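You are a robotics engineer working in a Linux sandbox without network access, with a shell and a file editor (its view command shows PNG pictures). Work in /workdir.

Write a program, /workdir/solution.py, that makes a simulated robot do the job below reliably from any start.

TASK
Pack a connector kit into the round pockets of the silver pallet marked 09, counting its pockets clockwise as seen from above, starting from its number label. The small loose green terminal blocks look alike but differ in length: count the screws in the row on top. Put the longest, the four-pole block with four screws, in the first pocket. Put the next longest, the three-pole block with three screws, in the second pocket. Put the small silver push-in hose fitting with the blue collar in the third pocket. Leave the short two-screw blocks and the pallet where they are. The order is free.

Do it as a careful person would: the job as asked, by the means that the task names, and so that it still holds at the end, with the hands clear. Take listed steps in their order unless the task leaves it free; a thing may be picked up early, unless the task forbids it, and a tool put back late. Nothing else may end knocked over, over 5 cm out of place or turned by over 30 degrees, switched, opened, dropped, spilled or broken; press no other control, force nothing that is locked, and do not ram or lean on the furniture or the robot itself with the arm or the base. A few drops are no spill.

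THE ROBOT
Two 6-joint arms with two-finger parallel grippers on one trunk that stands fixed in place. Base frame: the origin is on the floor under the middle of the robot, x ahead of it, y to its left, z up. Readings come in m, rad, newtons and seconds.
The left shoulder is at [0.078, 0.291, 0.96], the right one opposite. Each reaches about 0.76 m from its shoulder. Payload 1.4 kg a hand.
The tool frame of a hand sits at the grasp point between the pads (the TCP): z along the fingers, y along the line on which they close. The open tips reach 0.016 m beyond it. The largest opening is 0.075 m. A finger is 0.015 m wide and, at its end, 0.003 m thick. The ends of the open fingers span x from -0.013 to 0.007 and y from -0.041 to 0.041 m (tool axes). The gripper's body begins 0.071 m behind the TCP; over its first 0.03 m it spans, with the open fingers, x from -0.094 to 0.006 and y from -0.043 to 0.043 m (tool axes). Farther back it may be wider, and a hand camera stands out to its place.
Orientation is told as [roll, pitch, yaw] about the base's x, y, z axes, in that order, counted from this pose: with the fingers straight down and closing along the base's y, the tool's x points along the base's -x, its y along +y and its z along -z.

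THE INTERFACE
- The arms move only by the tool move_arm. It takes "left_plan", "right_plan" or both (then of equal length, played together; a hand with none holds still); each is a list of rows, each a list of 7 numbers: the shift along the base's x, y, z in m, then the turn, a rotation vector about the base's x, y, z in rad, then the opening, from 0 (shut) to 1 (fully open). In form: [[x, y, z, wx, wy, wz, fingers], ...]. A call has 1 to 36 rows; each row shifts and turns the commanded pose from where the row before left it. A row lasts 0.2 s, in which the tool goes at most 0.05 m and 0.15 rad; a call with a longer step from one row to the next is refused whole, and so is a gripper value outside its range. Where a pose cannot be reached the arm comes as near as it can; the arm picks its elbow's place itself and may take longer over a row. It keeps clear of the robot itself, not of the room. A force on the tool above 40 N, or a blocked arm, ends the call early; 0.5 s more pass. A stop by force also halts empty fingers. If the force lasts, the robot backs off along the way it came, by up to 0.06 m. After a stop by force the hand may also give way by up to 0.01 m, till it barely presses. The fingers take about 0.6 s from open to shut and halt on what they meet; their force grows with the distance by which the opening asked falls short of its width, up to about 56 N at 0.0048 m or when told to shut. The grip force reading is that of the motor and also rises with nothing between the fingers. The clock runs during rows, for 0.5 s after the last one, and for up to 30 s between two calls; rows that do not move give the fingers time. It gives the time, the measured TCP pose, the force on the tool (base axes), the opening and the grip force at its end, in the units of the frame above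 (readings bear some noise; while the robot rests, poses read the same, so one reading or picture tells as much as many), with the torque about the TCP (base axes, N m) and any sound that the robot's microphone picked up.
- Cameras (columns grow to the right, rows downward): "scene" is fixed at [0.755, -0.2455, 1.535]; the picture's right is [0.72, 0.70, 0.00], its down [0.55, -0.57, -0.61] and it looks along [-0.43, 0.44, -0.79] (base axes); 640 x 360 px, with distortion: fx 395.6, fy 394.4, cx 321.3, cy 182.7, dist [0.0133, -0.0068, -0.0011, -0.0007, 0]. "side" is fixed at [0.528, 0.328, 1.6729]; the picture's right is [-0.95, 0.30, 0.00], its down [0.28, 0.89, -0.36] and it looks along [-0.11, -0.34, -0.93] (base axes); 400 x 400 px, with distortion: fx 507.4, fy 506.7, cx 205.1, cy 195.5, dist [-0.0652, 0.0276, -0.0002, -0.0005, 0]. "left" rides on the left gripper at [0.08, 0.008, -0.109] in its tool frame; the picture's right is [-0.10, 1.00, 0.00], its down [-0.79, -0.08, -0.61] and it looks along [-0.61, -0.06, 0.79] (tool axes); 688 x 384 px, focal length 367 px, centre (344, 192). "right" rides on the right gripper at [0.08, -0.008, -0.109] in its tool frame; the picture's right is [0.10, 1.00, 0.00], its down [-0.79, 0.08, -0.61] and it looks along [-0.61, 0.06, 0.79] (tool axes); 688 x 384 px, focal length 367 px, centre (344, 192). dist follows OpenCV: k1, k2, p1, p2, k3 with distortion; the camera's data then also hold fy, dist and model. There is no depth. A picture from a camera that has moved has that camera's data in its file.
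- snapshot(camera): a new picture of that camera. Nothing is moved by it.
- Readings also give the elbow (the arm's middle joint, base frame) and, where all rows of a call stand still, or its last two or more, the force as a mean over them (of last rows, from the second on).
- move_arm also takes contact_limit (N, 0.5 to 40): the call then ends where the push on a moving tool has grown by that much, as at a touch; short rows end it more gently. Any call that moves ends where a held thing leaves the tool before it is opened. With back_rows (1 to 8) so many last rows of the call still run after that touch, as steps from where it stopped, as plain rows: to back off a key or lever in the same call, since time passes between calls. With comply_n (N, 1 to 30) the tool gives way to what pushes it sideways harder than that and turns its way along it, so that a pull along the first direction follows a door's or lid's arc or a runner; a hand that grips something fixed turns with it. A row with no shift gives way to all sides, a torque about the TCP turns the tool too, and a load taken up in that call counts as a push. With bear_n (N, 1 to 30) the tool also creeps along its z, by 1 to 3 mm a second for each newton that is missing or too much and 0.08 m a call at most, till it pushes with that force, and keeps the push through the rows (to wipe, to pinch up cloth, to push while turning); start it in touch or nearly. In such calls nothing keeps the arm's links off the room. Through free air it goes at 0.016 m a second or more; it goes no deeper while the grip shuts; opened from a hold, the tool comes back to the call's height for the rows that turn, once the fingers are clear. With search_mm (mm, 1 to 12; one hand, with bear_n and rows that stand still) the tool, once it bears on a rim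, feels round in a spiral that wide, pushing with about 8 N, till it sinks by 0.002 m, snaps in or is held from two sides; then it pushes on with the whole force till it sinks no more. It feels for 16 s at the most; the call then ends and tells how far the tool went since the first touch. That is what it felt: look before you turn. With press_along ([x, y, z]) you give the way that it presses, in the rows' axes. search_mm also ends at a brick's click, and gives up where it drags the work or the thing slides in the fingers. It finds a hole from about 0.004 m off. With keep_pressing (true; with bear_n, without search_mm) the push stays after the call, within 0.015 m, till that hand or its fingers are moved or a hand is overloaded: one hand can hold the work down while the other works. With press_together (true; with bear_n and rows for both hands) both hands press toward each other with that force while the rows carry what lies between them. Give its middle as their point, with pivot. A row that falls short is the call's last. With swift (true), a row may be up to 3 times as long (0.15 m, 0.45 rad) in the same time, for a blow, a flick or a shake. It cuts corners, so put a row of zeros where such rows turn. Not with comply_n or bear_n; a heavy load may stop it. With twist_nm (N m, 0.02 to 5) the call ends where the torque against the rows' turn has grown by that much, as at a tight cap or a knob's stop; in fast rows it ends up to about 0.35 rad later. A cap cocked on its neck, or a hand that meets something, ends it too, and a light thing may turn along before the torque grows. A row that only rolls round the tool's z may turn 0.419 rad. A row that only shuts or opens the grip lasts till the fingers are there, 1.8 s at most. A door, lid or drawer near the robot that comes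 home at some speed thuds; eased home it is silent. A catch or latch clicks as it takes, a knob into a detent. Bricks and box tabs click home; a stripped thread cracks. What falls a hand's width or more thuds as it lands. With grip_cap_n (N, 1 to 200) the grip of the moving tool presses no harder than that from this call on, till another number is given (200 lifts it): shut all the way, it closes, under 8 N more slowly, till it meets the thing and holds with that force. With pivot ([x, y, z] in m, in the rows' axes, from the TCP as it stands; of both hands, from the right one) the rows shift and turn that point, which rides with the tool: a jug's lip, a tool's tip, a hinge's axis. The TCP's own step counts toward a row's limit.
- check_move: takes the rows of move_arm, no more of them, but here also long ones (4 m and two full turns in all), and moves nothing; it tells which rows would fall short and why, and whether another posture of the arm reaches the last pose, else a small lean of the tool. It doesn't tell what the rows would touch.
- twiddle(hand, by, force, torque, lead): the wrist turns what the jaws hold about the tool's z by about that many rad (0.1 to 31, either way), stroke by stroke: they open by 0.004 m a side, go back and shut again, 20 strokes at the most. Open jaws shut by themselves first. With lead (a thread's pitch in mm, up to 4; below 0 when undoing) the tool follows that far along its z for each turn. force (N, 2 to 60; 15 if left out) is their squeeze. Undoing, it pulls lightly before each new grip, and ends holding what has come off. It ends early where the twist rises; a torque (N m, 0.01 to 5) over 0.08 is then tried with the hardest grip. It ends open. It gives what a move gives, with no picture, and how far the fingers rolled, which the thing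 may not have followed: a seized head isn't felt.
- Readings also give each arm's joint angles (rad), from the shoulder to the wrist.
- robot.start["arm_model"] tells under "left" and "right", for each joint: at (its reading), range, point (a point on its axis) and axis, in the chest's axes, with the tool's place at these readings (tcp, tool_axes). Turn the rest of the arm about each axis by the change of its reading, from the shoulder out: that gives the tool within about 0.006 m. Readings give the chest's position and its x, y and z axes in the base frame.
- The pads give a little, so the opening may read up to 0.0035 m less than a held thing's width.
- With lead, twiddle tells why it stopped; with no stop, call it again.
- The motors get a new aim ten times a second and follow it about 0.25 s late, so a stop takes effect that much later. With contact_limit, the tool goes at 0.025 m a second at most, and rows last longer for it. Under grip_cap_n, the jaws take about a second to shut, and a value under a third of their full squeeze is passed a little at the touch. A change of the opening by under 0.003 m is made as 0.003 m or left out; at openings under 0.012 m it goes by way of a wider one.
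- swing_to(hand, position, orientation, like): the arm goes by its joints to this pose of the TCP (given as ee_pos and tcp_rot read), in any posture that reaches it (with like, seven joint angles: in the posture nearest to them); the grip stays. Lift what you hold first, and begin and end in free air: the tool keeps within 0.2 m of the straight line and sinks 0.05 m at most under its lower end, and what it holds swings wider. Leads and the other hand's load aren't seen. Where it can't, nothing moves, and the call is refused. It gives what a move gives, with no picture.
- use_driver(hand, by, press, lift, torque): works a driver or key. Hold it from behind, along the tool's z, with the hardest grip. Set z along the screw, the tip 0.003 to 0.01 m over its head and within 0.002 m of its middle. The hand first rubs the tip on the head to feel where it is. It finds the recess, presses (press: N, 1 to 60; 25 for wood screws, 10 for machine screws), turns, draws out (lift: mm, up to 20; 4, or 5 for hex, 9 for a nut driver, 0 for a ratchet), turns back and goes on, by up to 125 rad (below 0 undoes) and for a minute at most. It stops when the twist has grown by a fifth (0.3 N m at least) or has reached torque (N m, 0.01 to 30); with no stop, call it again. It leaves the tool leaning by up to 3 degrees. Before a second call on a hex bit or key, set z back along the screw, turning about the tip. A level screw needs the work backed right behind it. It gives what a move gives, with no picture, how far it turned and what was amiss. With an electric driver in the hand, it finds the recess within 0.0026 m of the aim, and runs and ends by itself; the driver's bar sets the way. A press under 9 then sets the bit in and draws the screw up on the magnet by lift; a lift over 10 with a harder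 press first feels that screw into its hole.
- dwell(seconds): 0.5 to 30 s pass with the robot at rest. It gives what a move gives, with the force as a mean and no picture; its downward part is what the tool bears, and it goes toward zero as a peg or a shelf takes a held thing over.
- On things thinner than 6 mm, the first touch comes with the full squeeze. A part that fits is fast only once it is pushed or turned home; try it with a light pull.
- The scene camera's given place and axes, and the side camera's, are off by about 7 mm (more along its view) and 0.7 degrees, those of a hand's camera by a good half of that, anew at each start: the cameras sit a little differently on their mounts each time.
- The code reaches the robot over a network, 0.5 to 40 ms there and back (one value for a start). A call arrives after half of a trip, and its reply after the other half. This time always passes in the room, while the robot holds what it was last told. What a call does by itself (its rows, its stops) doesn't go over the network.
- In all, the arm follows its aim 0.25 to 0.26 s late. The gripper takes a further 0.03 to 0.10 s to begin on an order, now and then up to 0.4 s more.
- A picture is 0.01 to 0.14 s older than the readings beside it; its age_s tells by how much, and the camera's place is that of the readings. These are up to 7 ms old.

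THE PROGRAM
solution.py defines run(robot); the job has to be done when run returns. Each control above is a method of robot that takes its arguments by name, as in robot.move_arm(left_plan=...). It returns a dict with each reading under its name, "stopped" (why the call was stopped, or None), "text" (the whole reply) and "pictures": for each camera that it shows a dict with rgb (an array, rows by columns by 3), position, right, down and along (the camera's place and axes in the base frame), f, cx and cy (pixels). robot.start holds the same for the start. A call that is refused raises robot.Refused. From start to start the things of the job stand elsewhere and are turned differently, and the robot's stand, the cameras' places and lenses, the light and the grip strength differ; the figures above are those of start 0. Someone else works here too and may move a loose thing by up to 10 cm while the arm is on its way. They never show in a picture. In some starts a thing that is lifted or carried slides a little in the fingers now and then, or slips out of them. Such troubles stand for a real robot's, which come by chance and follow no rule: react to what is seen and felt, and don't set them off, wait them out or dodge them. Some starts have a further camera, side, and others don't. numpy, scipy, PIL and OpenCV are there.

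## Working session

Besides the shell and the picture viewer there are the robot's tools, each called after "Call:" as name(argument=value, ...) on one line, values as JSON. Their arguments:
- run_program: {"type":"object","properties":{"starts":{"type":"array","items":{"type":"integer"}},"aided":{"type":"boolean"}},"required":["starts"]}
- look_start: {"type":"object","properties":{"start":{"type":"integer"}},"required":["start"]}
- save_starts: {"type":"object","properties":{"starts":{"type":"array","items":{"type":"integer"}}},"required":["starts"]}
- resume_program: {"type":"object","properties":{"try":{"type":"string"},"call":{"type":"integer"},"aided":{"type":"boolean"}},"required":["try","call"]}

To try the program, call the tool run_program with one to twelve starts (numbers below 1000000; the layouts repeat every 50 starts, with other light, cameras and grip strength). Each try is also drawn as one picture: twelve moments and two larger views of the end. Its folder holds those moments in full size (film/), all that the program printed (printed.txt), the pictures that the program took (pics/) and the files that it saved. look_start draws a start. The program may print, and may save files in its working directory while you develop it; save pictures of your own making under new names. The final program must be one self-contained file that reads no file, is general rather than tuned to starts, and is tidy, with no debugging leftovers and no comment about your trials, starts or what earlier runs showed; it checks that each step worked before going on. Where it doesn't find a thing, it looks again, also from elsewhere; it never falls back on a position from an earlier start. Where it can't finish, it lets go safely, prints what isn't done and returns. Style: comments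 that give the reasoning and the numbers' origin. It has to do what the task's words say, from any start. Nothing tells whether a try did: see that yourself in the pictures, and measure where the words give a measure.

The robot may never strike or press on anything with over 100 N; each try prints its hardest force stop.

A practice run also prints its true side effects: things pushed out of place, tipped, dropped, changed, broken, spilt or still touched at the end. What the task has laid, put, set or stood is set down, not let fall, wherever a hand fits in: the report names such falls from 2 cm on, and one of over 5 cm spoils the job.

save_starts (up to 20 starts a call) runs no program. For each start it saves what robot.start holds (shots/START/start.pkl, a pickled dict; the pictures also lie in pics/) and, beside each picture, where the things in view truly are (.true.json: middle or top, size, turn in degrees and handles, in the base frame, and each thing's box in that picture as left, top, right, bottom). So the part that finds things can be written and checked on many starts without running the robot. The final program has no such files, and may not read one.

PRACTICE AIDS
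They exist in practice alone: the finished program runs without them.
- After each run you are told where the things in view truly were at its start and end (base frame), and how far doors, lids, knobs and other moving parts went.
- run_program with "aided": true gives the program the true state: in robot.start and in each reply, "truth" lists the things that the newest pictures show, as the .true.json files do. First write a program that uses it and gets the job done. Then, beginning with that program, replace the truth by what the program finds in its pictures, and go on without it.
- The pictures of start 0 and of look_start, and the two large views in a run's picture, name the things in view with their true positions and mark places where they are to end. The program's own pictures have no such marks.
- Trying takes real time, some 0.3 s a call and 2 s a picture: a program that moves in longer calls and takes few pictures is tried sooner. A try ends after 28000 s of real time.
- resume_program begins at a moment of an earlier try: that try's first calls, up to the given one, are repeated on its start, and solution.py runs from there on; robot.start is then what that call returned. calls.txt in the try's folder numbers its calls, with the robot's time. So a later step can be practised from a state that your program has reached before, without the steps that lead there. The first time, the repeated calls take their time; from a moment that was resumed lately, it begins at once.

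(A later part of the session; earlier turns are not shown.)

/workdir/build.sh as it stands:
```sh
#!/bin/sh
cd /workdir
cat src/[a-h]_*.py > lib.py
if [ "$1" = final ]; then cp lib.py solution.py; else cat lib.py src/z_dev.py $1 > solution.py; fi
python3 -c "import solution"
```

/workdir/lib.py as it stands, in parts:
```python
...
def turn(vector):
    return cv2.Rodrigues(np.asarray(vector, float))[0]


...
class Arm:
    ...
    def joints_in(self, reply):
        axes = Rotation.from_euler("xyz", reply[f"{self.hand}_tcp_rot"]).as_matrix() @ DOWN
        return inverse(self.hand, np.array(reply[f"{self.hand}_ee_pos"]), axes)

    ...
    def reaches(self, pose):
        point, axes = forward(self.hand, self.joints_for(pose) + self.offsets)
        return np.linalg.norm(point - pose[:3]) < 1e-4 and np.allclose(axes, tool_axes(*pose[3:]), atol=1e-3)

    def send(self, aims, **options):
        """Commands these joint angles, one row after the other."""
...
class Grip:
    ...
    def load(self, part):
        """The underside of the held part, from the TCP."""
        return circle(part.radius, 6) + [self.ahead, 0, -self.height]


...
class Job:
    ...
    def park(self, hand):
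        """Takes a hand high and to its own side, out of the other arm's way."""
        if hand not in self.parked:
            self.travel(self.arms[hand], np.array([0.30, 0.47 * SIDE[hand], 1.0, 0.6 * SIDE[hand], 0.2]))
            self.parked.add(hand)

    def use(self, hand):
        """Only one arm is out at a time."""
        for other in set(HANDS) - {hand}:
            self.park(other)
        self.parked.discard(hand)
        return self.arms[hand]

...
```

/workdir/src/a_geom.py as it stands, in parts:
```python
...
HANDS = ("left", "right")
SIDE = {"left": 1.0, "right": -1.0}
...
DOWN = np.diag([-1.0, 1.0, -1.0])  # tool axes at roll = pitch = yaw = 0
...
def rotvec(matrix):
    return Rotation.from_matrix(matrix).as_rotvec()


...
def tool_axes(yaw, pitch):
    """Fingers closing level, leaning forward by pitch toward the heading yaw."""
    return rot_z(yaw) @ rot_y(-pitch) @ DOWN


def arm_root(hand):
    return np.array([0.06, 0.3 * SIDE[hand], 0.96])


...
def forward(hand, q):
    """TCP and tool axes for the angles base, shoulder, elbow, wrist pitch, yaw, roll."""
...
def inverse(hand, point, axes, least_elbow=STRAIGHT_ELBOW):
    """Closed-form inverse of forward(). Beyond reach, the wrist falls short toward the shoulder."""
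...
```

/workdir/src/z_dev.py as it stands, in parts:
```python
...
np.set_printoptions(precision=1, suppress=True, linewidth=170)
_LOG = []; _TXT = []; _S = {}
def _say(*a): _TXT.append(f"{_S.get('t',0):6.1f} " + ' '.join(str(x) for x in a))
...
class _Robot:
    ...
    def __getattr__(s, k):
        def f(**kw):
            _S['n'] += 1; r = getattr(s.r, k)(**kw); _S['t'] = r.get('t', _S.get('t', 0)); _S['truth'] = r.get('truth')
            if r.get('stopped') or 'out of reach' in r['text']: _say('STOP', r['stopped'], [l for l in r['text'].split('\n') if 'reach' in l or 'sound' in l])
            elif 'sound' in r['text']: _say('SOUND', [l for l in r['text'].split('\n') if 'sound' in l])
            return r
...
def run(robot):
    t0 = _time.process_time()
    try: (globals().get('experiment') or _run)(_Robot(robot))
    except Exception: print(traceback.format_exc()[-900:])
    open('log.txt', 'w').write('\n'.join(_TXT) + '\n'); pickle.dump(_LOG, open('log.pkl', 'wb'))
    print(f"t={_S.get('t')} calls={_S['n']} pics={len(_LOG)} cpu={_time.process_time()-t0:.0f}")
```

```bash
cd /workdir && wc -l src/* | tail -12; cut -c1-210 runs/007_start0/log.txt | sed -n 1,135p
```

```text
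  109 src/a_geom.py
  118 src/b_things.py
  152 src/c_belief.py
  319 src/d_vision.py
  117 src/e_arm.py
  110 src/f_world.py
  128 src/g_plan.py
  260 src/h_job.py
   50 src/z_dev.py
 1363 total
   5.0 r to [ 300.  -470.  1000.   -34.4   11.5] err [ 3.5 -1.3  0.7  0.3  0.5]
   7.5 l to [ 420.7  176.2 1042.2  -17.7   15. ] err [ 6.6 -3.1  1.  -0.   1.1]
   7.5 SNAP 3 left four[586. -60. 787.] thre[496. -40. 787.] push[473. -78. 790.]
   7.5  fingers True 36/44 s=2.3 [ 8.3 -0.9 -4.2  2.5 -0.5  1. ]
  10.1 l to [538.7 172.7 959.5 -14.   18. ] err [-2.   1.3  4.5 -0.   0.1]
  10.1 SNAP 5 left four[586. -60. 787.] thre[496. -40. 787.] push[473. -78. 790.]
  10.1  pallet True 56/79 s=1.8 [602.2 155.6  72.5]
  12.1 l to [531.1 145.6 954.7   3.2  21. ] err [-2.1  1.2 -5.6  0.2 -0.9]
  12.1 SNAP 7 left four[586. -60. 787.] thre[496. -40. 787.] push[473. -78. 790.]
  12.1  pallet True 69/85 s=1.4 [607.8 155.8  73.8]
  17.3 l to [ 300.   470.  1000.    34.4   11.5] err [-0.2 -0.2 -1.3 -0.4 -0.5]
  22.0 r to [ 420.7 -176.2 1042.2   17.7   15. ] err [-3.2  0.5  2.  -0.   0. ]
  22.0 SNAP 10 right four[586. -60. 787.] thre[496. -40. 787.] push[473. -78. 790.]
  22.0  fingers True 41/43 s=1.9 [-2.4  3.3  5.2 -2.3 -2.7 -3. ]
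  26.6 r to [408.1 119.2 943.8  49.5  27. ] err [ 2.8 -1.9  1.  -0.2 -0. ]
  26.6 SNAP 12 right four[586. -60. 787.] thre[496. -40. 787.] push[473. -78. 790.]
  26.6  pallet True 118/118 s=1.0 [487.  198.1  75. ]
  26.6  label 1.35
  34.4 r to [ 300.  -470.  1000.   -34.4   11.5] err [-1.2  0.5 -1.9 -0.3 -0.5]
  38.7 l to [ 410.5  208.2 1009.7  -13.4    6. ] err [ 0.5 -1.4 -0.1  0.1  0. ]
  38.7 SNAP 15 left four[586. -60. 787.] thre[496. -40. 787.] push[473. -78. 790.]
  38.7  pallet True 144/144 s=1.8 [483.9 200.1  75. ]
  38.7  seen thr(499,-35,5°,0,d47) fou?(589,-52,0°,0,d52) two(581,-122,-5°,0,d56) two(730,110,35°,0,d55) fit(474,-72,105°,0,d47) | kept
  41.5 l to [444.5 183.1 948.8  12.5   6. ] err [-0.3  0.5 -0.8 -0.2 -0.2]
  41.5 SNAP 17 left four[586. -60. 787.] thre[496. -40. 787.] push[473. -78. 790.]
  41.5  pallet True 127/127 s=1.3 [482.6 201.   75. ]
  41.5  seen thr(497,-34,0°,0,d37) fou(588,-52,0°,0,d42) | kept two(581,-122,-5°,0,d56) two(730,110,35°,0,d55) fit(474,-72,105°,0,d47)
  44.9 l to [444.7 221.3 948.8 -39.    6. ] err [ 1.7 -0.5  0.9  0.1  0.5]
  44.9 SNAP 19 left four[586. -60. 787.] thre[496. -40. 787.] push[473. -78. 790.]
  44.9  pallet True 121/121 s=1.1 [482.8 200.9  74.8]
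  44.9  seen two?(728,107,45°,0,d48) fit(473,-74,5°,0,d45) | kept two(581,-122,-5°,0,d56) thr(497,-34,0°,0,d37) fou(588,-52,0°,0,d42)
  47.4 l to [463.9 197.1 905.3 -13.2   6. ] err [-0.2 -0.9  2.5  0.2  0.1]
  47.4 SNAP 21 left four[586. -60. 787.] thre[496. -40. 787.] push[473. -78. 790.]
  47.4  pallet True 95/96 s=1.3 [482.2 201.3  74.7]
  47.4  seen thr(495,-34,0°,0,d37) fou(585,-52,0°,0,d42) two(577,-122,-5°,0,d46) two(726,109,50°,0,d44) fit(471,-71,5°,0,d38) | kept
  52.4 l to [ 300.   470.  1000.    34.4   11.5] err [-1.4 -0.6  1.5 -0.3  0.2]
  60.0 r to [384.9  98.3 969.2  49.9  27. ] err [-2.8 -0.8  2.1  0.3  0.2]
  60.0 SNAP 24 right four[586. -60. 787.] thre[496. -40. 787.] push[473. -78. 790.]
  60.0  pallet True 141/142 s=0.5 [482.1 201.1  74.7]
  60.0  seen two(726,110,25°,0,d49) | kept thr(495,-34,0°,0,d37) fou(585,-52,0°,0,d42) two(577,-122,-5°,0,d46) fit(471,-71,5°,0,d38)
  62.5 r to [450.  107.8 915.   75.7  33. ] err [ 1.8  0.8  0.9 -0.1 -0. ]
  62.5 SNAP 26 right four[586. -60. 787.] thre[496. -40. 787.] push[473. -78. 790.]
  62.5  pallet True 84/89 s=0.9 [482.1 201.2  74.8]
  62.5  seen | kept thr(495,-34,0°,0,d37) fou(585,-52,0°,0,d42) two(577,-122,-5°,0,d46) fit(471,-71,5°,0,d38) two(726,110,25°,0,d49)
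  66.2 r to [389.1 168.3 915.   24.1  33. ] err [-1.5 -0.7  0.  -0.1 -0.2]
  66.2 SNAP 28 right four[586. -60. 787.] thre[496. -40. 787.] push[473. -78. 790.]
  66.2  pallet True 75/79 s=1.5 [482.4 202.   74.6]
  66.2  seen two(731,109,25°,0,d49) | kept thr(495,-34,0°,0,d37) fou(585,-52,0°,0,d42) two(577,-122,-5°,0,d46) fit(471,-71,5°,0,d38)
  68.7 r to [439.8 163.8 887.5  49.9  33. ] err [ 0.6 -1.8 -0.2 -0.2 -0. ]
  68.7 SNAP 30 right four[586. -60. 787.] thre[496. -40. 787.] push[473. -78. 790.]
  68.7  pallet True 66/69 s=0.6 [482.4 202.   74.6]
  68.7  seen two?(726,110,25°,0,d40) | kept thr(495,-34,0°,0,d37) fou(585,-52,0°,0,d42) two(577,-122,-5°,0,d46) fit(471,-71,5°,0,d38)
  68.7 PLAN fou(585,-52,0°,0,d42) ('left', 'right') ('right', 'cost 2.3 pitch 26 twist 0', array([450.,  15.]))
  73.4 r to [554.8 -46.8 854.    5.2  24. ] err [ 1.7 -0.  -0.4  0.2  0.2]
  73.4 SNAP 32 right four[586. -60. 787.] thre[496. -40. 787.] push[473. -78. 790.]
  73.4  seen two(573,-124,0°,0,d19) fou(581,-54,0°,0,d19) | kept thr(495,-34,0°,0,d37) fit(471,-71,5°,0,d38) two?(726,110,25°,0,d40)
  73.4  part True s=1.2 e=0.22 n=24 bias=-0.9 fou(581,-54,2°,0,d19) rel [23.4 -9.2 73.7]
  76.3 r to [557.3 -67.3 855.4  45.3  21. ] err [ 0.7 -0.3 -0.4  0.1  0.1]
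  76.3 SNAP 34 right four[586. -60. 787.] thre[496. -40. 787.] push[473. -78. 790.]
  76.3  pallet False 17/22 s=2.4 [482.4 202.   74.6]
  76.3  part True s=1.0 e=0.32 n=24 bias=-0.7 fou(581,-54,2°,0,d19) rel [25.9 -6.6 75.1]
  76.3 PLAN fou(581,-54,2°,0,d19) ['right'] ('right', 'cost 2.3 pitch 26 twist 0', array([435., -30.]))
  79.5 r gap 38.3 -> 38.0 z 851.5
  82.4 r to [577.7 -54.1 829.6   1.9  26. ] err [-0.5 -2.1  1.9  0.1 -0.3]
  82.4 SNAP 37 right four[586. -60. 787.] thre[496. -40. 787.] push[473. -78. 790.]
  82.4  part True s=1.4 e=0.32 n=24 bias=-0.9 fou(581,-54,2°,0,d19) rel [ 3.7  2.7 51.8]
  84.4 r to [577.7 -54.  813.6   1.6  26. ] err [-5.  -1.4 -9.8  0.  -1.1]
  84.4 SNAP 39 right four[586. -60. 787.] thre[496. -40. 787.] push[473. -78. 790.]
  84.4  part True s=1.9 e=0.22 n=24 bias=-1.2 fou(582,-54,1°,0,d19) rel [ 7.9  2.4 24. ]
  85.8 r to [577.8 -54.  801.6   1.5  26. ] err [ 3.2  2.7  5.9 -0.5  0.9]
  85.8 SNAP 41 right four[586. -60. 787.] thre[496. -40. 787.] push[473. -78. 790.]
  85.8  part True s=1.8 e=0.27 n=24 bias=-1.2 fou(582,-54,1°,0,d19) rel [-0.  -1.8 27.7]
  87.3 r to [578.  -54.  801.6   1.5  26. ] err [-1.   0.6 -0.2  0.  -0. ]
  89.7 r gap 0.0 -> 20.0 z 798.5
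  91.4 r to [576.2 -54.  812.5   1.8  26. ] err [-2.4 -0.2 -1.2  0.  -0.7]
  94.9 r to [430.3 -29.8 819.3  -2.8  26. ] err [-0.6  1.5 -0.1 -0.   0.2]
  96.4 r to [430.3 -29.8 809.3  -2.8  26. ] err [-2.2  0.1 -1.6  0.2 -0.3]
  97.9 r to [430.3 -29.8 799.8  -2.8  26. ] err [ 0.9 -0.1 -0.8  0.   0.2]
  99.4 r gap 29.3 -> 29.9 z 798.5
 102.0 r to [431.2 -29.9 827.   -2.8  26.3] err [-0.3 -0.9 -0.   0.1  0.1]
 102.0 PLAN fou?(436,-30,-3°,0,d19) ('left', 'right') ('left', 'cost 1.1 pitch 20 twist 0', None)
 107.9 r to [ 300.  -470.  1000.   -34.4   11.5] err [ 0.5 -0.3  0.1 -0.  -0.1]
 114.5 l to [422.4 -33.4 859.4 -21.2   9. ] err [ 1.4 -0.3  1.9 -0.   0.3]
 114.5 SNAP 52 left four[ 451. -116.  787.] thre[496. -40. 787.] push[473. -78. 790.]
 114.5  seen fou?(451,-117,0°,0,d25) thr(495,-39,5°,0,d24) two(726,104,-155°,0,d45) fit(470,-78,70°,0,d23) | kept two(573,-124,0°,0,d19)
 117.2 l to [423.7 -33.7 889.3 -21.2   9.3] err [ 1.2 -2.3  1.1  0.   0.3]
 117.2 PLAN fou?(451,-117,0°,0,d25) ('left', 'right') ('left', 'cost 1.4 pitch 28 twist 0', None)
 119.2 l to [ 424.1 -112.6  855.4  -26.8   21. ] err [-0.3 -2.7 -5.2 -0.2  0. ]
 119.2 SNAP 55 left four[ 451. -116.  787.] thre[496. -40. 787.] push[473. -78. 790.]
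 119.2  seen thr(497,-39,0°,0,d23) fou(453,-119,0°,0,d20) fit(472,-78,65°,0,d20) | kept two(573,-124,0°,0,d19) two(726,104,-155°,0,d45)
 119.2  part True s=0.2 e=0.14 n=24 bias=-0.2 fou(454,-119,0°,0,d20) rel [27.7 10.8 70.2]
 122.1 l to [435.9 -97.8 855.4 -66.8  21. ] err [ 2.2 -0.6  3.   0.5  0.2]
 122.1 SNAP 57 left four[ 451. -116.  787.] thre[496. -40. 787.] push[473. -78. 790.]
 122.1  part True s=2.3 e=0.27 n=24 bias=0.1 fou(450,-118,-0°,0,d20) rel [22.1  3.  76.8]
 122.1 PLAN fou(450,-118,-0°,0,d20) ['left'] ('left', 'cost 1.4 pitch 28 twist 0', None)
 125.5 l gap 38.3 -> 38.0 z 849.1
 129.2 l to [ 445.7 -118.3  829.5   -0.1   28. ] err [2.  0.2 5.  0.  0.5]
 129.2 SNAP 60 left four[ 451. -116.  787.] thre[496. -40. 787.] push[473. -78. 790.]
 129.2  part True s=1.9 e=0.26 n=24 bias=-1.1 fou(449,-118,0°,0,d20) rel [ 1.4  1.2 53.9]
 131.3 l to [ 445.4 -117.7  813.5    0.3   28. ] err [-2.2  1.8 -1.9  0.1 -0.4]
 131.3 SNAP 62 left four[ 451. -116.  787.] thre[496. -40. 787.] push[473. -78. 790.]
 131.3  part True s=2.1 e=0.21 n=24 bias=-1.3 fou(450,-117,0°,0,d20) rel [ 5.7 -1.  31. ]
 132.9 l to [ 445.5 -117.4  801.5    0.4   28. ] err [-0.1 -1.2 -4.5 -0.  -0.4]
 132.9 SNAP 64 left four[ 451. -116.  787.] thre[496. -40. 787.] push[473. -78. 790.]
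 132.9  part True s=2.3 e=0.30 n=24 bias=-1.4 fou(450,-117,0°,0,d20) rel [ 3.8  1.9 17.1]
 134.3 l to [ 445.8 -117.2  801.5    0.4   28. ] err [ 3.2 -2.8 -2.1 -0.1  0.4]
 135.6 l to [ 445.8 -117.2  801.5    0.4   28. ] err [ 0.3 -0.4 -1.   0.1 -0.3]
 137.9 l gap 0.0 -> 19.8 z 803.8
 139.6 l to [ 446.7 -119.5  817.8    0.5   28.1] err [-0.8  0.9 -2.5  0.  -0.2]
 141.6 l to [ 446.2 -117.2  814.5    0.4   28. ] err [-2.3  1.4 -7.1 -0.  -0.3]
 142.9 l to [ 446.2 -117.2  800.5    0.4   28. ] err [ 6.3 -6.2 11.4 -0.4  1.5]
 144.5 l gap 29.3 -> 29.9 z 804.9
 147.2 l to [ 452.5 -123.4  839.9    0.    29.5] err [-5.5  5.4  2.7 -0.5 -0.2]
 149.7 l to [ 447.  -117.9  870.6   -0.4   29.3] err [-2.6  2.5  0.3 -0.1  0.1]
 149.7 PLAN fou?(456,-123,0°,0,d20) ('left', 'right') ('left', 'cost 1.7 pitch 30 twist -5', None)
 151.8 l to [ 426.  -117.1  854.   -26.9   24. ] err [ 1.1  0.2 -0.4 -0.   0.3]
 153.8 SNAP 77 left four[ 458. -123.  787.] thre[496. -40. 787.] push[473. -78. 790.]
 153.8  seen thr(494,-40,0°,0,d22) fou(458,-126,0°,0,d21) fit(469,-79,50°,0,d20) | kept two(573,-124,0°,0,d19) two(726,104,-155°,0,d45)
 153.8  part True s=0.5 e=0.15 n=24 bias=-0.4 fou(458,-126,-0°,0,d21) rel [30.4  7.1 75.3]
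 156.6 l to [ 440.6 -104.7  855.4  -67.    21. ] err [-1.8  0.1  2.  -0.4 -0.2]
 156.6 SNAP 79 left four[ 458. -123.  787.] thre[496. -40. 787.] push[473. -78. 790.]
 156.6  part True s=1.2 e=0.23 n=24 bias=0.1 fou(457,-126,-0°,0,d21) rel [26.3  8.9 77.2]
 156.6 PLAN fou(457,-126,-0°,0,d21) ['left'] ('left', 'cost 1.7 pitch 30 twist -5', None)
 159.6 l gap 39.8 -> 40.0 z 854.3
 163.1 l to [ 452.8 -125.6  829.4   -5.3   30. ] err [ 1.8 -0.4  1.9 -0.1  0.2]
 163.1 SNAP 82 left four[ 458. -123.  787.] thre[496. -40. 787.] push[473. -78. 790.]
 163.1  part True s=1.9 e=0.21 n=24 bias=-0.9 fou(457,-125,0°,0,d21) rel [ 1.6  1.9 50.9]
 165.1 l to [ 452.4 -124.8  813.4   -5.    30. ] err [-0.3  0.7 -1.8  0.  -0.1]
 165.1 SNAP 84 left four[ 458. -123.  787.] thre[496. -40. 787.] push[473. -78. 790.]
 165.1  part True s=2.2 e=0.20 n=24 bias=-1.1 fou(457,-125,0°,0,d21) rel [ 4.2  0.2 31.2]
 166.7 l to [ 452.6 -124.4  801.4   -4.9   30. ] err [ 0.  -0.1 -1.4 -0.   0.1]
 166.7 SNAP 86 left four[ 458. -123.  787.] thre[496. -40. 787.] push[473. -78. 790.]
 166.7  part True s=2.1 e=0.21 n=24 bias=-1.2 fou(457,-125,0°,0,d21) rel [ 3.8  0.7 20.3]
 169.0 l gap 0.0 -> 19.8 z 798.9
 170.7 l to [ 452.2 -123.5  812.9   -4.9   30.1] err [ 0.7 -0.7  3.3  0.3  0.3]
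```

```bash
cd /workdir && cut -c1-190 runs/007_start0/log.txt | sed -n '136,300p' | grep -v -e SNAP -e 'part True' -e ' seen' | head -90
```

```text
 172.8 l to [ 452.7 -124.3  814.3   -4.9   30. ] err [-0.8  0.8  2.6 -0.3  0.1]
 174.7 l to [ 452.7 -124.3  800.3   -4.9   30. ] err [ 0.1  0.3 -1.7  0.3 -0.2]
 176.2 l gap 30.8 -> 30.7 z 796.7
 178.7 l to [ 452.7 -124.   826.6   -4.7   29.8] err [ 0.8 -1.   6.9  0.2  0.2]
 181.2 l to [ 453.5 -125.   861.5   -4.5   30. ] err [-2.2  1.7  8.6  0.1  0.5]
 181.2 PLAN fou?(457,-124,0°,0,d21) ('left', 'right') ('left', 'cost 1.7 pitch 30 twist -5', None)
 183.2 l to [ 427.  -118.   854.   -26.8   24. ] err [ 0.7  1.3 -1.5  0.3  0. ]
 187.6 l to [ 438.9 -104.   854.   -67.2   24. ] err [ 1.  -1.  -2.2 -0.1 -0.1]
 187.6 PLAN fou(456,-128,-5°,0,d21) ['left'] ('left', 'cost 1.6 pitch 30 twist 0', None)
 190.5 l gap 38.3 -> 39.5 z 847.1
 194.1 l to [ 451.5 -127.4  829.4   -5.2   30. ] err [ 1.  -0.7  4.  -0.1  0.1]
 196.2 l to [ 451.8 -127.5  813.4   -4.8   30. ] err [ 0.6 -0.5  1.2 -0.1  0.4]
 198.0 l to [ 452.  -127.4  801.4   -4.6   30. ] err [-1.   0.7 -2.3  0.1 -0. ]
 199.2 l to [ 452.4 -127.5  801.4   -4.5   30. ] err [-0.8 -0.  -2.7 -0.1 -0.1]
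 200.3 l to [ 452.4 -127.5  801.4   -4.5   30. ] err [ 0.8 -0.7  0.  -0.  -0.1]
 202.6 l gap 0.0 -> 20.0 z 797.5
 204.3 l to [ 453.1 -129.   811.5   -4.6   29.9] err [ 3.2 -2.3  8.9  0.   0.8]
 210.8 l to [546.5 218.7 850.5  -9.5  30. ] err [-0.8 -1.4 -3.3 -0.  -0.7]
 210.8  pallet True 35/43 s=2.0 [484.1 200.2  74.2]
 212.2 l to [547.2 218.1 850.5  -9.5  30. ] err [ 0.6  0.8 -1.5  0.2 -0. ]
 213.7 l to [547.2 218.1 840.5  -9.5  30. ] err [-1.5 -1.4 -3.7 -0.4 -0.6]
 215.0 l to [547.2 218.1 831.   -9.5  30. ] err [-1.1  0.8 -0.7  0.  -0.1]
 216.5 l gap 29.3 -> 29.9 z 829.8
 219.0 l to [546.  218.9 858.3  -9.5  29.9] err [ 1.1 -1.1  2.9 -0.1  0.5]
 221.7 l to [441.2 202.1 948.8 -13.2   6. ] err [ 0.4 -1.2 -0.9 -0.  -0.3]
 224.1  pallet True 118/118 s=0.9 [484.3 200.2  74.1]
 224.1 PLAN thr(493,-40,0°,0,d22) ('left', 'right') ('left', 'cost 1.1 pitch 20 twist 0', None)
 228.1 l to [468.9 -40.5 856.7 -18.1  18. ] err [ 0.2 -1.9  3.9 -0.1  0.3]
 231.1 l to [476.4 -25.6 856.7 -58.1  18. ] err [ 0.4  2.  -0.3 -0.  -0.3]
 231.1 PLAN thr(495,-41,2°,0,d21) ['left'] ('left', 'cost 1.1 pitch 20 twist 0', None)
 234.7 l gap 33.2 -> 32.0 z 858.8
 238.4 l to [491.7 -40.8 829.6   1.8  20. ] err [ 1.2  0.9 -2.4  0.2 -0.2]
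 240.2 l to [491.9 -40.8 813.6   1.9  20. ] err [ 1.6 -0.5  0.6  0.   0. ]
 241.9 l to [492.3 -40.9 801.6   1.8  20. ] err [-1.2  1.  -3.9 -0.2 -0.3]
 243.3 l to [492.5 -40.9 801.6   1.7  20. ] err [-1.4  1.2 -1.7 -0.  -0.2]
 244.4 l to [492.5 -40.9 801.6   1.7  20. ] err [ 4.2 -3.5  7.6  0.   0.9]
 245.9 l to [492.5 -40.9 801.6   1.7  20. ] err [ 0.7 -0.6  1.1 -0.1  0.1]
 248.1 l gap 0.0 -> 14.6 z 810.5
 249.8 l to [496.1 -43.5 824.5   1.6  20.9] err [-0.9 -0.  -1.4  0.1 -0.5]
 254.1 l to [529.7 151.1 851.7 -17.6  20. ] err [-5.7  1.3 -5.7  0.1 -0.5]
 254.1  pallet True 44/46 s=1.2 [484.2 200.3  74.1]
 255.4 l to [529.6 151.2 851.7 -17.6  20. ] err [-0.   0.5  3.1 -0.1  0.3]
 257.2 l to [529.6 151.2 841.7 -17.6  20. ] err [ 3.6 -1.4  1.  -0.   0.9]
 258.7 l to [529.6 151.2 832.2 -17.6  20. ] err [ 3.6 -0.9  5.6 -0.   0.9]
 260.0 l to [529.6 151.2 832.7 -17.6  20. ] err [ 3.5 -1.2  4.8 -0.   0.8]
 261.3 l to [529.6 151.2 832.7 -17.6  20. ] err [ 3.5 -1.5  4.5 -0.   0.9]
 262.6 l to [529.6 151.2 832.7 -17.6  20. ] err [ 3.4 -1.2  4.3 -0.1  1. ]
 263.8 STOP None ["left hand out of reach, approached as far as the arm can: row 1 (row 1: the arm can't take that pose from this posture; short by 0.0 m and 0.07 rad)"]
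 266.3 l to [535.  149.4 867.2 -17.6  21.6] err [-19.7   6.8 -28.9  -0.   -1.1]
 266.3 PLAN fit(470,-79,70°,0,d20) ('left', 'right') ('left', 'cost 1.0 pitch 20 twist -113', None)
 270.0 l to [446.2 -77.6 859.7 -22.7  18. ] err [-16.6   9.1 -25.3   0.1  -0.8]
 272.9 STOP stopped in row 3 (left hand): the force on the tool passed its limit at 40 N (the readings are from after the stop); the commanded pose is now the measured one []
 275.4 l to [415.1 -55.4 825.6 -23.4  14.7] err [ 0.8 -0.1  2.   0.1 -0.7]
 275.4 PLAN fit(471,-78,-110°,0,d20) ('left', 'right') ('left', 'cost 1.0 pitch 20 twist 68', None)
 277.0 l to [446.5 -77.1 859.7 -22.6  18. ] err [-2.9  1.7 -9.2 -0.2 -1.3]
 279.9 l to [455.  -63.  859.7 -62.7  18. ] err [ 1.9 -2.5  7.3 -0.1  0.8]
 279.9 PLAN fit(471,-79,50°,0,d20) ['left'] ('left', 'cost 1.0 pitch 20 twist -92', None)
 283.3 l gap 30.4 -> 32.0 z 855.7
 285.2 l to [469.1 -77.3 829.6 -42.7  20. ] err [ 2.5  0.3  2.2 -0.2  0.4]
 287.2 l to [468.9 -77.1 813.6 -42.8  20. ] err [-3.9  4.6 -4.1  0.3 -1.2]
 288.7 l to [468.7 -77.1 801.6 -42.6  20. ] err [ 0.7 -1.3  2.9  0.4  0.4]
 290.1 l to [468.5 -77.2 801.6 -42.4  20. ] err [-1.4  0.7 -2.3 -0.1 -0.3]
 291.2 l to [468.5 -77.2 801.6 -42.4  20. ] err [ 0.7 -0.   4.3  0.2  0.1]
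 292.5 l to [468.5 -77.2 801.6 -42.4  20. ] err [-0.6  0.4 -4.6 -0.1 -0.4]
 295.0 l to [467.9 -76.9 825.  -42.6  19.6] err [ 0.7 -0.8  5.6  0.   0.5]
 295.0 PLAN fit(471,-79,50°,0,d20) ('left', 'right') ('left', 'cost 1.0 pitch 20 twist -93', None)
 297.0 l to [446.6 -77.8 859.7 -22.7  18. ] err [ 3.9 -1.7 13.7  0.1  1.5]
 301.4 l to [454.7 -63.4 859.7 -62.7  18. ] err [ 0.5 -1.1  1.2  0.3 -0.1]
 301.4 PLAN fit(471,-80,175°,0,d21) ['left'] ('left', 'cost 1.0 pitch 20 twist 142', None)
 304.8 l gap 30.4 -> 29.9 z 860.3
 306.7 l to [469.1 -77.8 829.6 -42.7  20. ] err [ 1.6 -3.8  5.7 -0.3  1. ]
 308.8 l to [468.8 -77.5 813.6 -43.   20. ] err [-1.   1.3 -2.8 -0.2 -0.4]
 310.4 l to [468.7 -77.5 801.6 -43.3  20. ] err [-1.4  2.5 -4.  -0.  -0.6]
 311.8 l to [468.7 -77.5 801.6 -43.4  20. ] err [ 0.6 -0.8  5.4 -0.2  0.2]
 313.1 l to [468.7 -77.5 801.6 -43.4  20. ] err [0.7 0.5 2.3 0.3 0.1]
 314.2 l to [468.7 -77.5 801.6 -43.4  20. ] err [ 0.7 -1.   1.6 -0.3  0.2]
 316.5 l gap 0.0 -> 11.4 z 800.9
 318.2 l to [468.2 -77.8 814.9 -43.8  19.9] err [ 1.3 -1.2  7.5 -0.1  0.6]
 323.5 l to [416.5 183.4 852.2 -18.1  20. ] err [-1.4 -0.4 -0.7  0.  -0.1]
 323.5  pallet True 71/80 s=1.2 [484.2 200.3  74.1]
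 324.9 l to [416.2 183.5 852.2 -18.1  20. ] err [-0.2 -0.1  1.2 -0.   0. ]
 326.4 l to [416.2 183.5 842.2 -18.1  20. ] err [-1.3  0.6  0.4  0.   0. ]
 327.9 l to [416.2 183.5 832.7 -18.1  20. ] err [-0.7 -0.3 -0.7 -0.1 -0.2]
 329.4 l gap 21.4 -> 21.3 z 831.3
 332.0 l to [415.5 183.1 860.  -18.3  19.8] err [-0.5  0.1  0.5 -0.1 -0.1]
 334.1 l to [441.3 202.1 948.8 -13.2   6. ] err [-1.4  0.2 -0.2  0.2 -0.1]
 336.2  pallet True 109/109 s=1.4 [484.1 200.4  74.1]
 341.2 l to [ 300.   470.  1000.    34.4   11.5] err [-0.8 -0.3 -0.1 -0.  -0.3]
```

```bash
cd /workdir && awk '$0 ~ /25[6-9]\.|26[0-9]\./' runs/007_start0/calls.txt | cut -c1-300; head -3 runs/007_start0/calls.txt | cut -c1-300; grep -h "can't take" runs/00[3-6]*/printed.txt | cut -c1-220 | head
```

```text
140 257.2 s move_arm
141 258.7 s move_arm
142 260.0 s move_arm
143 261.3 s move_arm
144 262.6 s move_arm
145 263.8 s move_arm
146 266.3 s move_arm
1 5.0 s move_arm
2 7.5 s move_arm
3 7.5 s snapshot
right hand out of reach, approached as far as the arm can: row 14 (row 14: the arm can't take that pose from this posture; short by 0.002 m and 0.07 rad)
right hand out of reach, approached as far as the arm can: row 20 (row 20: the arm can't take that pose from this posture; short by 0.004 m and 0.07 rad)
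right hand out of reach, approached as far as the arm can: row 5 (row 5: the arm can't take that pose from this posture; short by 0.008 m and 0.052 rad)
right hand out of reach, approached as far as the arm can: row 1 (row 1: the arm can't take that pose from this posture; short by 0.004 m and 0.035 rad)
```

```bash
cd /workdir && python3 - <<'E'
s=open('src/z_dev.py').read()
s=s.replace("_LOG = []; _TXT = []; _S = {}","_LOG = []; _TXT = []; _S = {}; _CALLS = []")
s=s.replace("            if r.get('stopped') or","            _CALLS.append((k, kw, {a: b for a, b in r.items() if a not in ('pictures',)}))\n            if r.get('stopped') or")
s=s.replace("pickle.dump(_LOG, open('log.pkl', 'wb'))","pickle.dump(_LOG, open('log.pkl', 'wb')); pickle.dump(_CALLS, open('calls.pkl', 'wb'))")
open('src/z_dev.py','w').write(s)
E
cat > x1.py <<'E'
def experiment(robot):
    job = Job(robot); job.park('right'); a = job.arms['left']; R = []
    def swing(pose):
        ax = tool_axes(*pose[3:])
        r = robot.swing_to(hand='left', position=pose[:3].tolist(), orientation=Rotation.from_matrix(ax @ DOWN).as_euler('xyz').tolist())
        a.aim = inverse('left', pose[:3], ax); a.reading = a.joints_in(r); R.append(('swing', a.aim, a.reading))
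    def go(tag, dq, n=1, hold=0):
        try: a.send([a.aim + np.array(dq) * 1e-3 * (i + 1) / n for i in range(n)] + [a.aim + np.array(dq) * 1e-3] * hold)
        except Setback as e: print(tag, e)
        R.append((tag, a.aim, a.reading))
    d = np.array([1.5, 3, -4, -3, 2, 2.])
    for pose in ([.48, .0, .90, -.5, .35], [.60, -.02, .90, -.4, .65]):
        swing(np.array(pose))
        for s, n in ((1, 12), (-1, 18)):
            for i in range(n): go('step', d * s)
        go('hold', 0 * d, 10)
        for s in (1, -1):
            go('ramp', d * s * 16, 16); go('hold', 0 * d, 3); go('relax', -d * s * 3, 1); go('hold', 0 * d, 5); go('back', d * s * 3, 1); go('more', d * s, 1); go('more', d * s, 1)
        for s in (1, -1): go('fast', d * s * 16, 4); go('hold', 0 * d, 3)
        for s in (1, -1): go('jump', d * s * 12, 1); go('hold', 0 * d, 3)
    pickle.dump(R, open('R.pkl', 'wb'))
E
./build.sh x1.py
```

```text
(no output)
```

Call:
run_program(starts=[0], aided=true)

```text
start 0: the program ran to its end; ended at 58 s after 56 calls; force stops 0; side effects: none; picture: runs/008_start0/film.png
truly, at the start (base frame, m): four-pole terminal block middle [0.586, -0.06, 0.787], turned -90.0 degrees; front right pocket of pallet nine top [0.557, 0.213, 0.811], turned 73.0 degrees; three-pole terminal block middle [0.496, -0.04, 0.787], turned -90.0 degrees; front left pocket of pallet nine top [0.537, 0.145, 0.811], turned 73.0 degrees; push-in fitting middle [0.473, -0.078, 0.79], turned 90.0 degrees; rear left pocket of pallet nine top [0.423, 0.179, 0.811], turned 73.0 degrees; conveyor pallet middle [0.498, 0.196, 0.797], turned 73.0 degrees; two-pole terminal block middle [0.576, -0.13, 0.787], turned -90.0 degrees; capacitor middle [0.692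, 0.152, 0.796], turned -87.0 degrees
truly, at the end (base frame, m): four-pole terminal block middle [0.586, -0.06, 0.787], turned -90.0 degrees; front right pocket of pallet nine top [0.557, 0.213, 0.811], turned 73.0 degrees; three-pole terminal block middle [0.496, -0.04, 0.787], turned -90.0 degrees; front left pocket of pallet nine top [0.537, 0.145, 0.811], turned 73.0 degrees; push-in fitting middle [0.473, -0.078, 0.79], turned 90.0 degrees; rear left pocket of pallet nine top [0.423, 0.179, 0.811], turned 73.0 degrees; conveyor pallet middle [0.498, 0.196, 0.797], turned 73.0 degrees; two-pole terminal block middle [0.576, -0.13, 0.787], turned -90.0 degrees; cylinder housing middle [0.692, -0.088, 0.796], turned -90.0 degrees; capacitor middle [0.692, 0.152, 0.796], turned -87.0 degrees; cylinder housing middle [0.692, -0.135, 0.796], turned -53.0 degrees; two-pole terminal block middle [0.73, 0.097, 0.787], turned -65.0 degrees; plug-in relay middle [0.752, -0.005, 0.789], turned -70.0 degrees; cylinder housing middle [0.738, -0.088, 0.796], turned 21.0 degrees; parts tray middle [0.715, -0.135, 0.791], turned -90.0 degrees; cylinder housing middle [0.692, -0.182, 0.796], turned -16.0 degrees
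ck (most recent call last):
  File "solution.py", line 1361, in run
    try: (globals().get('experiment') or _run)(_Robot(robot))
         ~~~~~~~~~~~~~~~~~~~~~~~~~~~~~~~~~~~~~^^^^^^^^^^^^^^^
  File "solution.py", line 1377, in experiment
    swing(np.array(pose))
    ~~~~~^^^^^^^^^^^^^^^^
  File "solution.py", line 1369, in swing
    r = robot.swing_to(hand='left', position=pose[:3].tolist(), orientation=Rotation.from_matrix(ax @ DOWN).as_euler('xyz').tolist())
  File "solution.py", line 1352, in f
    _S['n'] += 1; r = getattr(s.r, k)(**kw); _S['t'] = r.get('t', _S.get('t', 0)); _S['truth'] = r.get('truth')
                      ~~~~~~~~~~~~~~~^^^^^^
           ~~~~~~~~~~~~^^
Refused: it found no way there; nothing moved

t=57.7 calls=56 pics=0 cpu=0
```

```bash
cd /workdir && python3 - <<'E'
import pickle,numpy as np
np.set_printoptions(precision=0,suppress=True,linewidth=170)
R=pickle.load(open('runs/008_start0/R.pkl','rb'))
p=None
for t,a,q in R:
    f=lambda v:' '.join(f'{x:4.0f}' for x in v*1e3)
    print(f'{t:5s} lag',f(a-q),'| dq',f(q-p) if p is not None and t!='swing' else '');p=q
E
```

```text
Traceback (most recent call last):
  File "<stdin>", line 3, in <module>
FileNotFoundError: [Errno 2] No such file or directory: 'runs/008_start0/R.pkl'
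```

```bash
cd /workdir && cat > an.py <<'E'
from lib import *
import pickle,sys
def series(run,hand):
    C=pickle.load(open(f'runs/{run}/calls.pkl','rb'));P=None;out=[]
    for k,kw,r in C:
        if k=='swing_to' and kw['hand']==hand: P=np.array(kw['position']);A=Rotation.from_euler('xyz',kw['orientation']).as_matrix()@DOWN;n=0
        elif k=='move_arm' and hand+'_plan' in kw and P is not None:
            n=len(kw[hand+'_plan'])
            for w in kw[hand+'_plan']: P=P+w[:3];A=turn(w[3:6])@A
        else: continue
        q=inverse(hand,np.array(r[hand+'_ee_pos']),Rotation.from_euler('xyz',r[hand+'_tcp_rot']).as_matrix()@DOWN)
        out.append((n,inverse(hand,P,A),q,r))
    return out
if __name__=='__main__':
    f=lambda v:' '.join(f'{x:4.0f}' for x in v*1e3);p=None
    for n,a,q,r in series(sys.argv[1],'left'):
        print(f'{n:2d} da',f(a-p[0])[5:9] if p else '    ','lag',f(a-q),'| dq',f(q-p[1]) if p else '');p=a,q
E
python3 an.py 008_start0
```

```text
 0 da      lag   -5   10   -9    8   10    3 | dq 
 1 da    3 lag   -4   12   -8    4    7    4 | dq    0    1   -4    2    5    0
 1 da    3 lag   -1    9    2   -5    7    2 | dq   -1    6  -14    6    2    4
 1 da    3 lag   -1    6    3   -8    7    4 | dq    2    6   -5   -0    2    1
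 1 da    3 lag    0    9   -2   -1    5    7 | dq    0   -0    1  -10    4   -1
 1 da    3 lag   -0    8   -1   -4    8    7 | dq    2    4   -5   -0   -1    2
 1 da    3 lag    4    8    1    1    8    6 | dq   -2    3   -6   -7    2    3
 1 da    3 lag    1    7    5   -5   12    1 | dq    4    5   -8    3   -2    8
 1 da    3 lag    2    0   14  -10   10    1 | dq    0    9  -13    1    4    1
 1 da    3 lag    4    1   17  -12    2    1 | dq   -0    2   -7   -0   10    2
 1 da    3 lag    4    2   -0    1    3    0 | dq    1    2   13  -16    1    3
 1 da    3 lag    4    5   -6   -1    6    2 | dq    2   -0    2   -1   -0    1
 1 da    3 lag    2    7   -1   -6    3    3 | dq    3    1   -9    1    4    1
 1 da   -3 lag    2    3    2   -1    1    1 | dq   -2    1    1   -1    0   -1
 1 da   -3 lag    1    1    6   -1   -1   -0 | dq   -0   -1    0    3   -0   -0
 1 da   -3 lag    2   -3  -11    3   -2   -3 | dq   -2    1   21   -1   -1    1
 1 da   -3 lag    1   -6   -4    7   -3   -5 | dq   -0    0   -3   -1   -1   -0
 1 da   -3 lag   -2   -9   13   -8    0   -8 | dq    1   -0  -13   18   -6    0
 1 da   -3 lag   -2  -11   -2    3   -3   -8 | dq   -1   -1   19   -7    2   -2
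 1 da   -3 lag   -3  -16    3    1   -1   -9 | dq   -0    1   -1    5   -4   -0
 1 da   -3 lag   -4  -11   -6    4   -4   -9 | dq   -0   -8   13   -0    1   -2
 1 da   -3 lag   -5  -14    9   -9   -3   -8 | dq   -1    0  -11   17   -4   -3
 1 da   -3 lag   -5  -12   -1   -1   -4   -9 | dq   -1   -5   15   -5   -0   -1
 1 da   -3 lag   -5   -8    0   -7   -4   -8 | dq   -1   -7    2    8   -2   -3
 1 da   -3 lag   -2  -11    2   -2   -8   -5 | dq   -5   -0    2   -2    2   -4
 1 da   -3 lag   -4  -14    5   -7   -5   -7 | dq    0    0    2    7   -5   -1
 1 da   -3 lag   -3  -15    3   -1   -8   -6 | dq   -3   -3    5   -2    1   -2
 1 da   -3 lag   -4  -14    1   -5   -7   -6 | dq   -0   -4    6    7   -2   -2
 1 da   -3 lag   -4  -13   -2    2   -3   -6 | dq   -1   -4    7   -4   -7   -1
 1 da   -3 lag   -5  -13    3   -8   -4   -5 | dq   -1   -3   -1   13   -1   -3
 1 da   -3 lag   -4  -12   -0   -1   -7   -4 | dq   -3   -4    8   -4    1   -3
10 da    0 lag   -4  -11   -2   -1   -4   -4 | dq   -0   -1    2    0   -2   -0
16 da   48 lag    2    4   10  -11    9    3 | dq   18   33  -76  -38   18   24
 3 da    0 lag    2    4   10  -11    9    3 | dq    0    0    0    0    0    0
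 1 da   -9 lag   -1   -6   24  -12    2   -1 | dq   -2    1   -2   10    1   -1
 5 da    0 lag   -1   -6   21  -11    2   -2 | dq    0   -1    2   -2   -0    0
 1 da    9 lag    1    2   -0    4    5   -0 | dq    3    2   10  -23    2    5
 1 da    3 lag    2    6   -5    0    7    1 | dq    0   -2    1    1   -0    0
 1 da    3 lag    1    9   -9   -1    7   -1 | dq    3    1   -1   -2    2    4
16 da  -48 lag   -4  -11  -10    9   -8   -2 | dq  -19  -28   65   38  -17  -31
 3 da    0 lag   -4  -11  -11   10   -8   -3 | dq    0   -0    2   -1   -0    0
 1 da    9 lag   -1   -2  -16    2   -3    3 | dq    1    0   -7   -0    1    1
 5 da    0 lag   -0   -2  -17    2   -3    4 | dq   -1    0    0   -0    0   -1
 1 da   -9 lag   -4   -5  -19   14   -3   -2 | dq   -1   -6   14   -2   -7   -1
 1 da   -3 lag   -1   -5  -21   10   -4   -1 | dq   -4   -3    6    6   -0   -2
 1 da   -3 lag   -3   -9  -12    6   -1   -3 | dq    0    1   -4    7   -6   -0
 4 da   48 lag    5    5    0    4    6    5 | dq   16   33  -76  -46   26   24
 3 da    0 lag    4    1    5    1    6    4 | dq    1    4   -5    2   -1    1
 4 da  -48 lag   -0   -9   -8    7   -6   -2 | dq  -20  -39   77   43  -20  -26
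 3 da    0 lag   -0   -9   -8    7   -6   -1 | dq   -0    0    0   -1    0   -0
 1 da   36 lag    8   23  -17    1    5    9 | dq   10    4  -39  -30   13   14
 3 da    0 lag    8   23  -15    0    5    8 | dq    0    1   -1    1   -0    0
 1 da  -36 lag   -4  -11   -1    2   -6   -5 | dq   -6   -2   33   34  -13  -10
 3 da    0 lag   -3  -10   -3    4   -6   -4 | dq   -1   -1    3   -2    0   -1
```

```bash
cd /workdir && python3 - <<'E'
from an import *
f=lambda v:' '.join(f'{x:4.0f}' for x in v*1e3);p=None
S=series('008_start0','left')
for n,a,q,r in S[:34]:
    j=np.array(r['left_joint angles'])[[0,1,3,4,5,6]]
    P,A=forward('left',a);p2,A2=forward('left',q)
    print(f'{n:2d} j',f(j),'| q',f(q[1:4]),'| err',((p2-P)*1e3).round(1),(rotvec(A2@A.T)*1e3).round())
E
```

```text
 0 j  620  871  888 1026 1604  119 | q  870  890 1025 | err [0.9 0.2 2.5] [-14.  -2.   4.]
 1 j  620  871  887 1026 1607  119 | q  871  885 1026 | err [0.1 0.6 3.7] [-11.  -2.   5.]
 1 j  620  876  873 1031 1611  115 | q  877  871 1032 | err [-0.6 -0.4  4.7] [-9. -0.  1.]
 1 j  618  881  867 1031 1613  115 | q  883  866 1032 | err [-1.1 -0.1  3.6] [-7.  3.  2.]
 1 j  618  883  869 1021 1616  115 | q  882  867 1022 | err [-1.  -1.   3.9] [-10.  -1.   5.]
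 1 j  616  887  864 1021 1614  115 | q  887  863 1022 | err [-1.4 -0.8  3.4] [-10.   3.   4.]
 1 j  618  890  855 1016 1618  112 | q  889  856 1015 | err [-1.3 -3.3  4.5] [-14.  -3.  -0.]
 1 j  614  894  850 1016 1616  105 | q  894  848 1017 | err [-1.2 -2.1  4.5] [-13.   2.  -5.]
 1 j  614  901  840 1016 1620  101 | q  903  835 1019 | err [-0.9 -2.7  3.8] [-11.   2.  -4.]
 1 j  614  904  829 1019 1628   99 | q  906  828 1019 | err [-0.6 -2.4  5.1] [-5. -3. -3.]
 1 j  613  908  841 1002 1630   98 | q  908  841 1002 | err [-1.3 -2.3  1.1] [-4. -0. -5.]
 1 j  611  908  841 1002 1628   96 | q  908  843 1002 | err [-2.8 -1.7  0.7] [-4.  5. -4.]
 1 j  609  908  836 1002 1634   96 | q  909  834 1003 | err [-2.  -0.9  3. ] [-4.  2. -1.]
 1 j  609  909  836 1000 1634   96 | q  910  835 1001 | err [-0.5 -1.5  2.3] [-4. -3. -2.]
 1 j  611  909  834 1004 1634   96 | q  909  835 1004 | err [ 0.7 -1.1  2.4] [-3. -6. -1.]
 1 j  613  909  857 1004 1632   96 | q  910  856 1003 | err [-1.8  0.7 -4.7] [ 9.  7. -4.]
 1 j  613  909  855 1002 1634   96 | q  910  853 1002 | err [ 0.5  0.3 -4.2] [ 6.  0. -4.]
 1 j  613  908  843 1019 1628   96 | q  910  840 1020 | err [ 1.   0.6 -1.2] [ 5.  2. -6.]
 1 j  614  909  857 1014 1628   98 | q  909  859 1013 | err [ 0.5  1.7 -6. ] [11.  5. -5.]
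 1 j  614  909  859 1016 1625   98 | q  910  858 1017 | err [ 1.   1.8 -7. ] [11.  8. -6.]
 1 j  614  902  871 1016 1625   99 | q  902  871 1017 | err [ 0.9  3.1 -6.9] [13.  6. -3.]
 1 j  614  902  862 1033 1621  101 | q  903  860 1033 | err [ 1.   3.2 -4.6] [13.  9. -2.]
 1 j  616  899  874 1028 1621  103 | q  898  874 1029 | err [ 1.1  4.  -6.5] [15.  8. -2.]
 1 j  618  892  876 1038 1620  106 | q  891  877 1037 | err [ 0.5  4.4 -4.3] [14.  8. -1.]
 1 j  621  892  878 1035 1620  110 | q  891  879 1035 | err [ 1.   2.6 -4.9] [14.  4. -0.]
 1 j  621  890  881 1042 1616  112 | q  891  881 1043 | err [ 0.7  3.5 -6. ] [15. 10. -0.]
 1 j  623  890  883 1042 1616  113 | q  888  886 1040 | err [ 1.4  2.8 -6.3] [15.  5. -0.]
 1 j  625  885  892 1047 1614  115 | q  884  892 1047 | err [ 0.7  4.1 -6.5] [17.  9.  1.]
 1 j  625  881  897 1045 1609  119 | q  881  899 1043 | err [ 1.2  2.9 -6.8] [11.  8. -1.]
 1 j  627  876  902 1052 1606  120 | q  878  898 1056 | err [ 0.5  3.9 -5.8] [15. 11.  1.]
 1 j  628  874  904 1052 1606  124 | q  874  905 1052 | err [ 0.9  3.1 -6.1] [14.  7.  1.]
10 j  630  874  906 1052 1606  126 | q  873  907 1052 | err [ 0.4  3.  -6.1] [13.  8.  1.]
16 j  611  906  833 1012 1623  101 | q  906  832 1014 | err [-1.8 -2.1  4.2] [-9.  4. -2.]
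 3 j  611  906  833 1012 1623  101 | q  906  832 1014 | err [-1.8 -2.1  4.2] [-9.  4. -2.]
```

```bash
cd /workdir && cat > x2.py <<'E'
def experiment(robot):
    job = Job(robot); rng = np.random.default_rng(int(robot.start['left_ee_pos'][0]*1e4)); R = []
    for hand in HANDS:
        a = job.use(hand); s = SIDE[hand]
        for r, pitch, az in ((.42, .35, -.4), (.50, .35, -.6), (.56, .50, -.2), (.65, .85, -.45)):
            az *= s; c = np.r_[arm_root(hand)[:2] + r * np.array([np.cos(az), np.sin(az)]) , .90, az * .4, pitch]
            while not a.reaches(c + [.02*np.cos(az), .02*np.sin(az), .02, 0, 0]): c[:2] -= .002 * np.array([np.cos(az), np.sin(az)])
            ax = tool_axes(*c[3:])
            rep = robot.swing_to(hand=hand, position=c[:3].tolist(), orientation=Rotation.from_matrix(ax @ DOWN).as_euler('xyz').tolist())
            P = c[:3].copy()
            def go(tag, d, n):
                nonlocal P
                t = np.linspace(0, 1, n + 1); w = np.diff((3 - 2 * t) * t * t)
                rep = robot.move_arm(**{hand + '_plan': [[*(d * k).tolist(), 0, 0, 0, 1] for k in [*w, 0]]}); P = P + d
                R.append((hand, tag, r, az, d, inverse(hand, P, ax), a.joints_in(rep), 'reach' in rep['text']))
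            for i in range(10):
                g = c[:3] + rng.uniform(-1, 1, 3) * [.014, .014, .02]; go('rand', g - P, 5)
            for k in range(2):
                go('up', c[:3] + [0, 0, .02] - P + rng.normal(size=3) * [.01, .01, 0], 6)
                for dz in (.016, .008, .004, .002, .002, .001): go('down', np.array([0, 0, -dz]), 3)
                go('relax', np.array([0, 0, .004]), 2)
            a.reading = R[-1][6]; a.aim = R[-1][5]
    pickle.dump(R, open('R.pkl', 'wb'))
E
./build.sh x2.py
```

```text
(no output)
```

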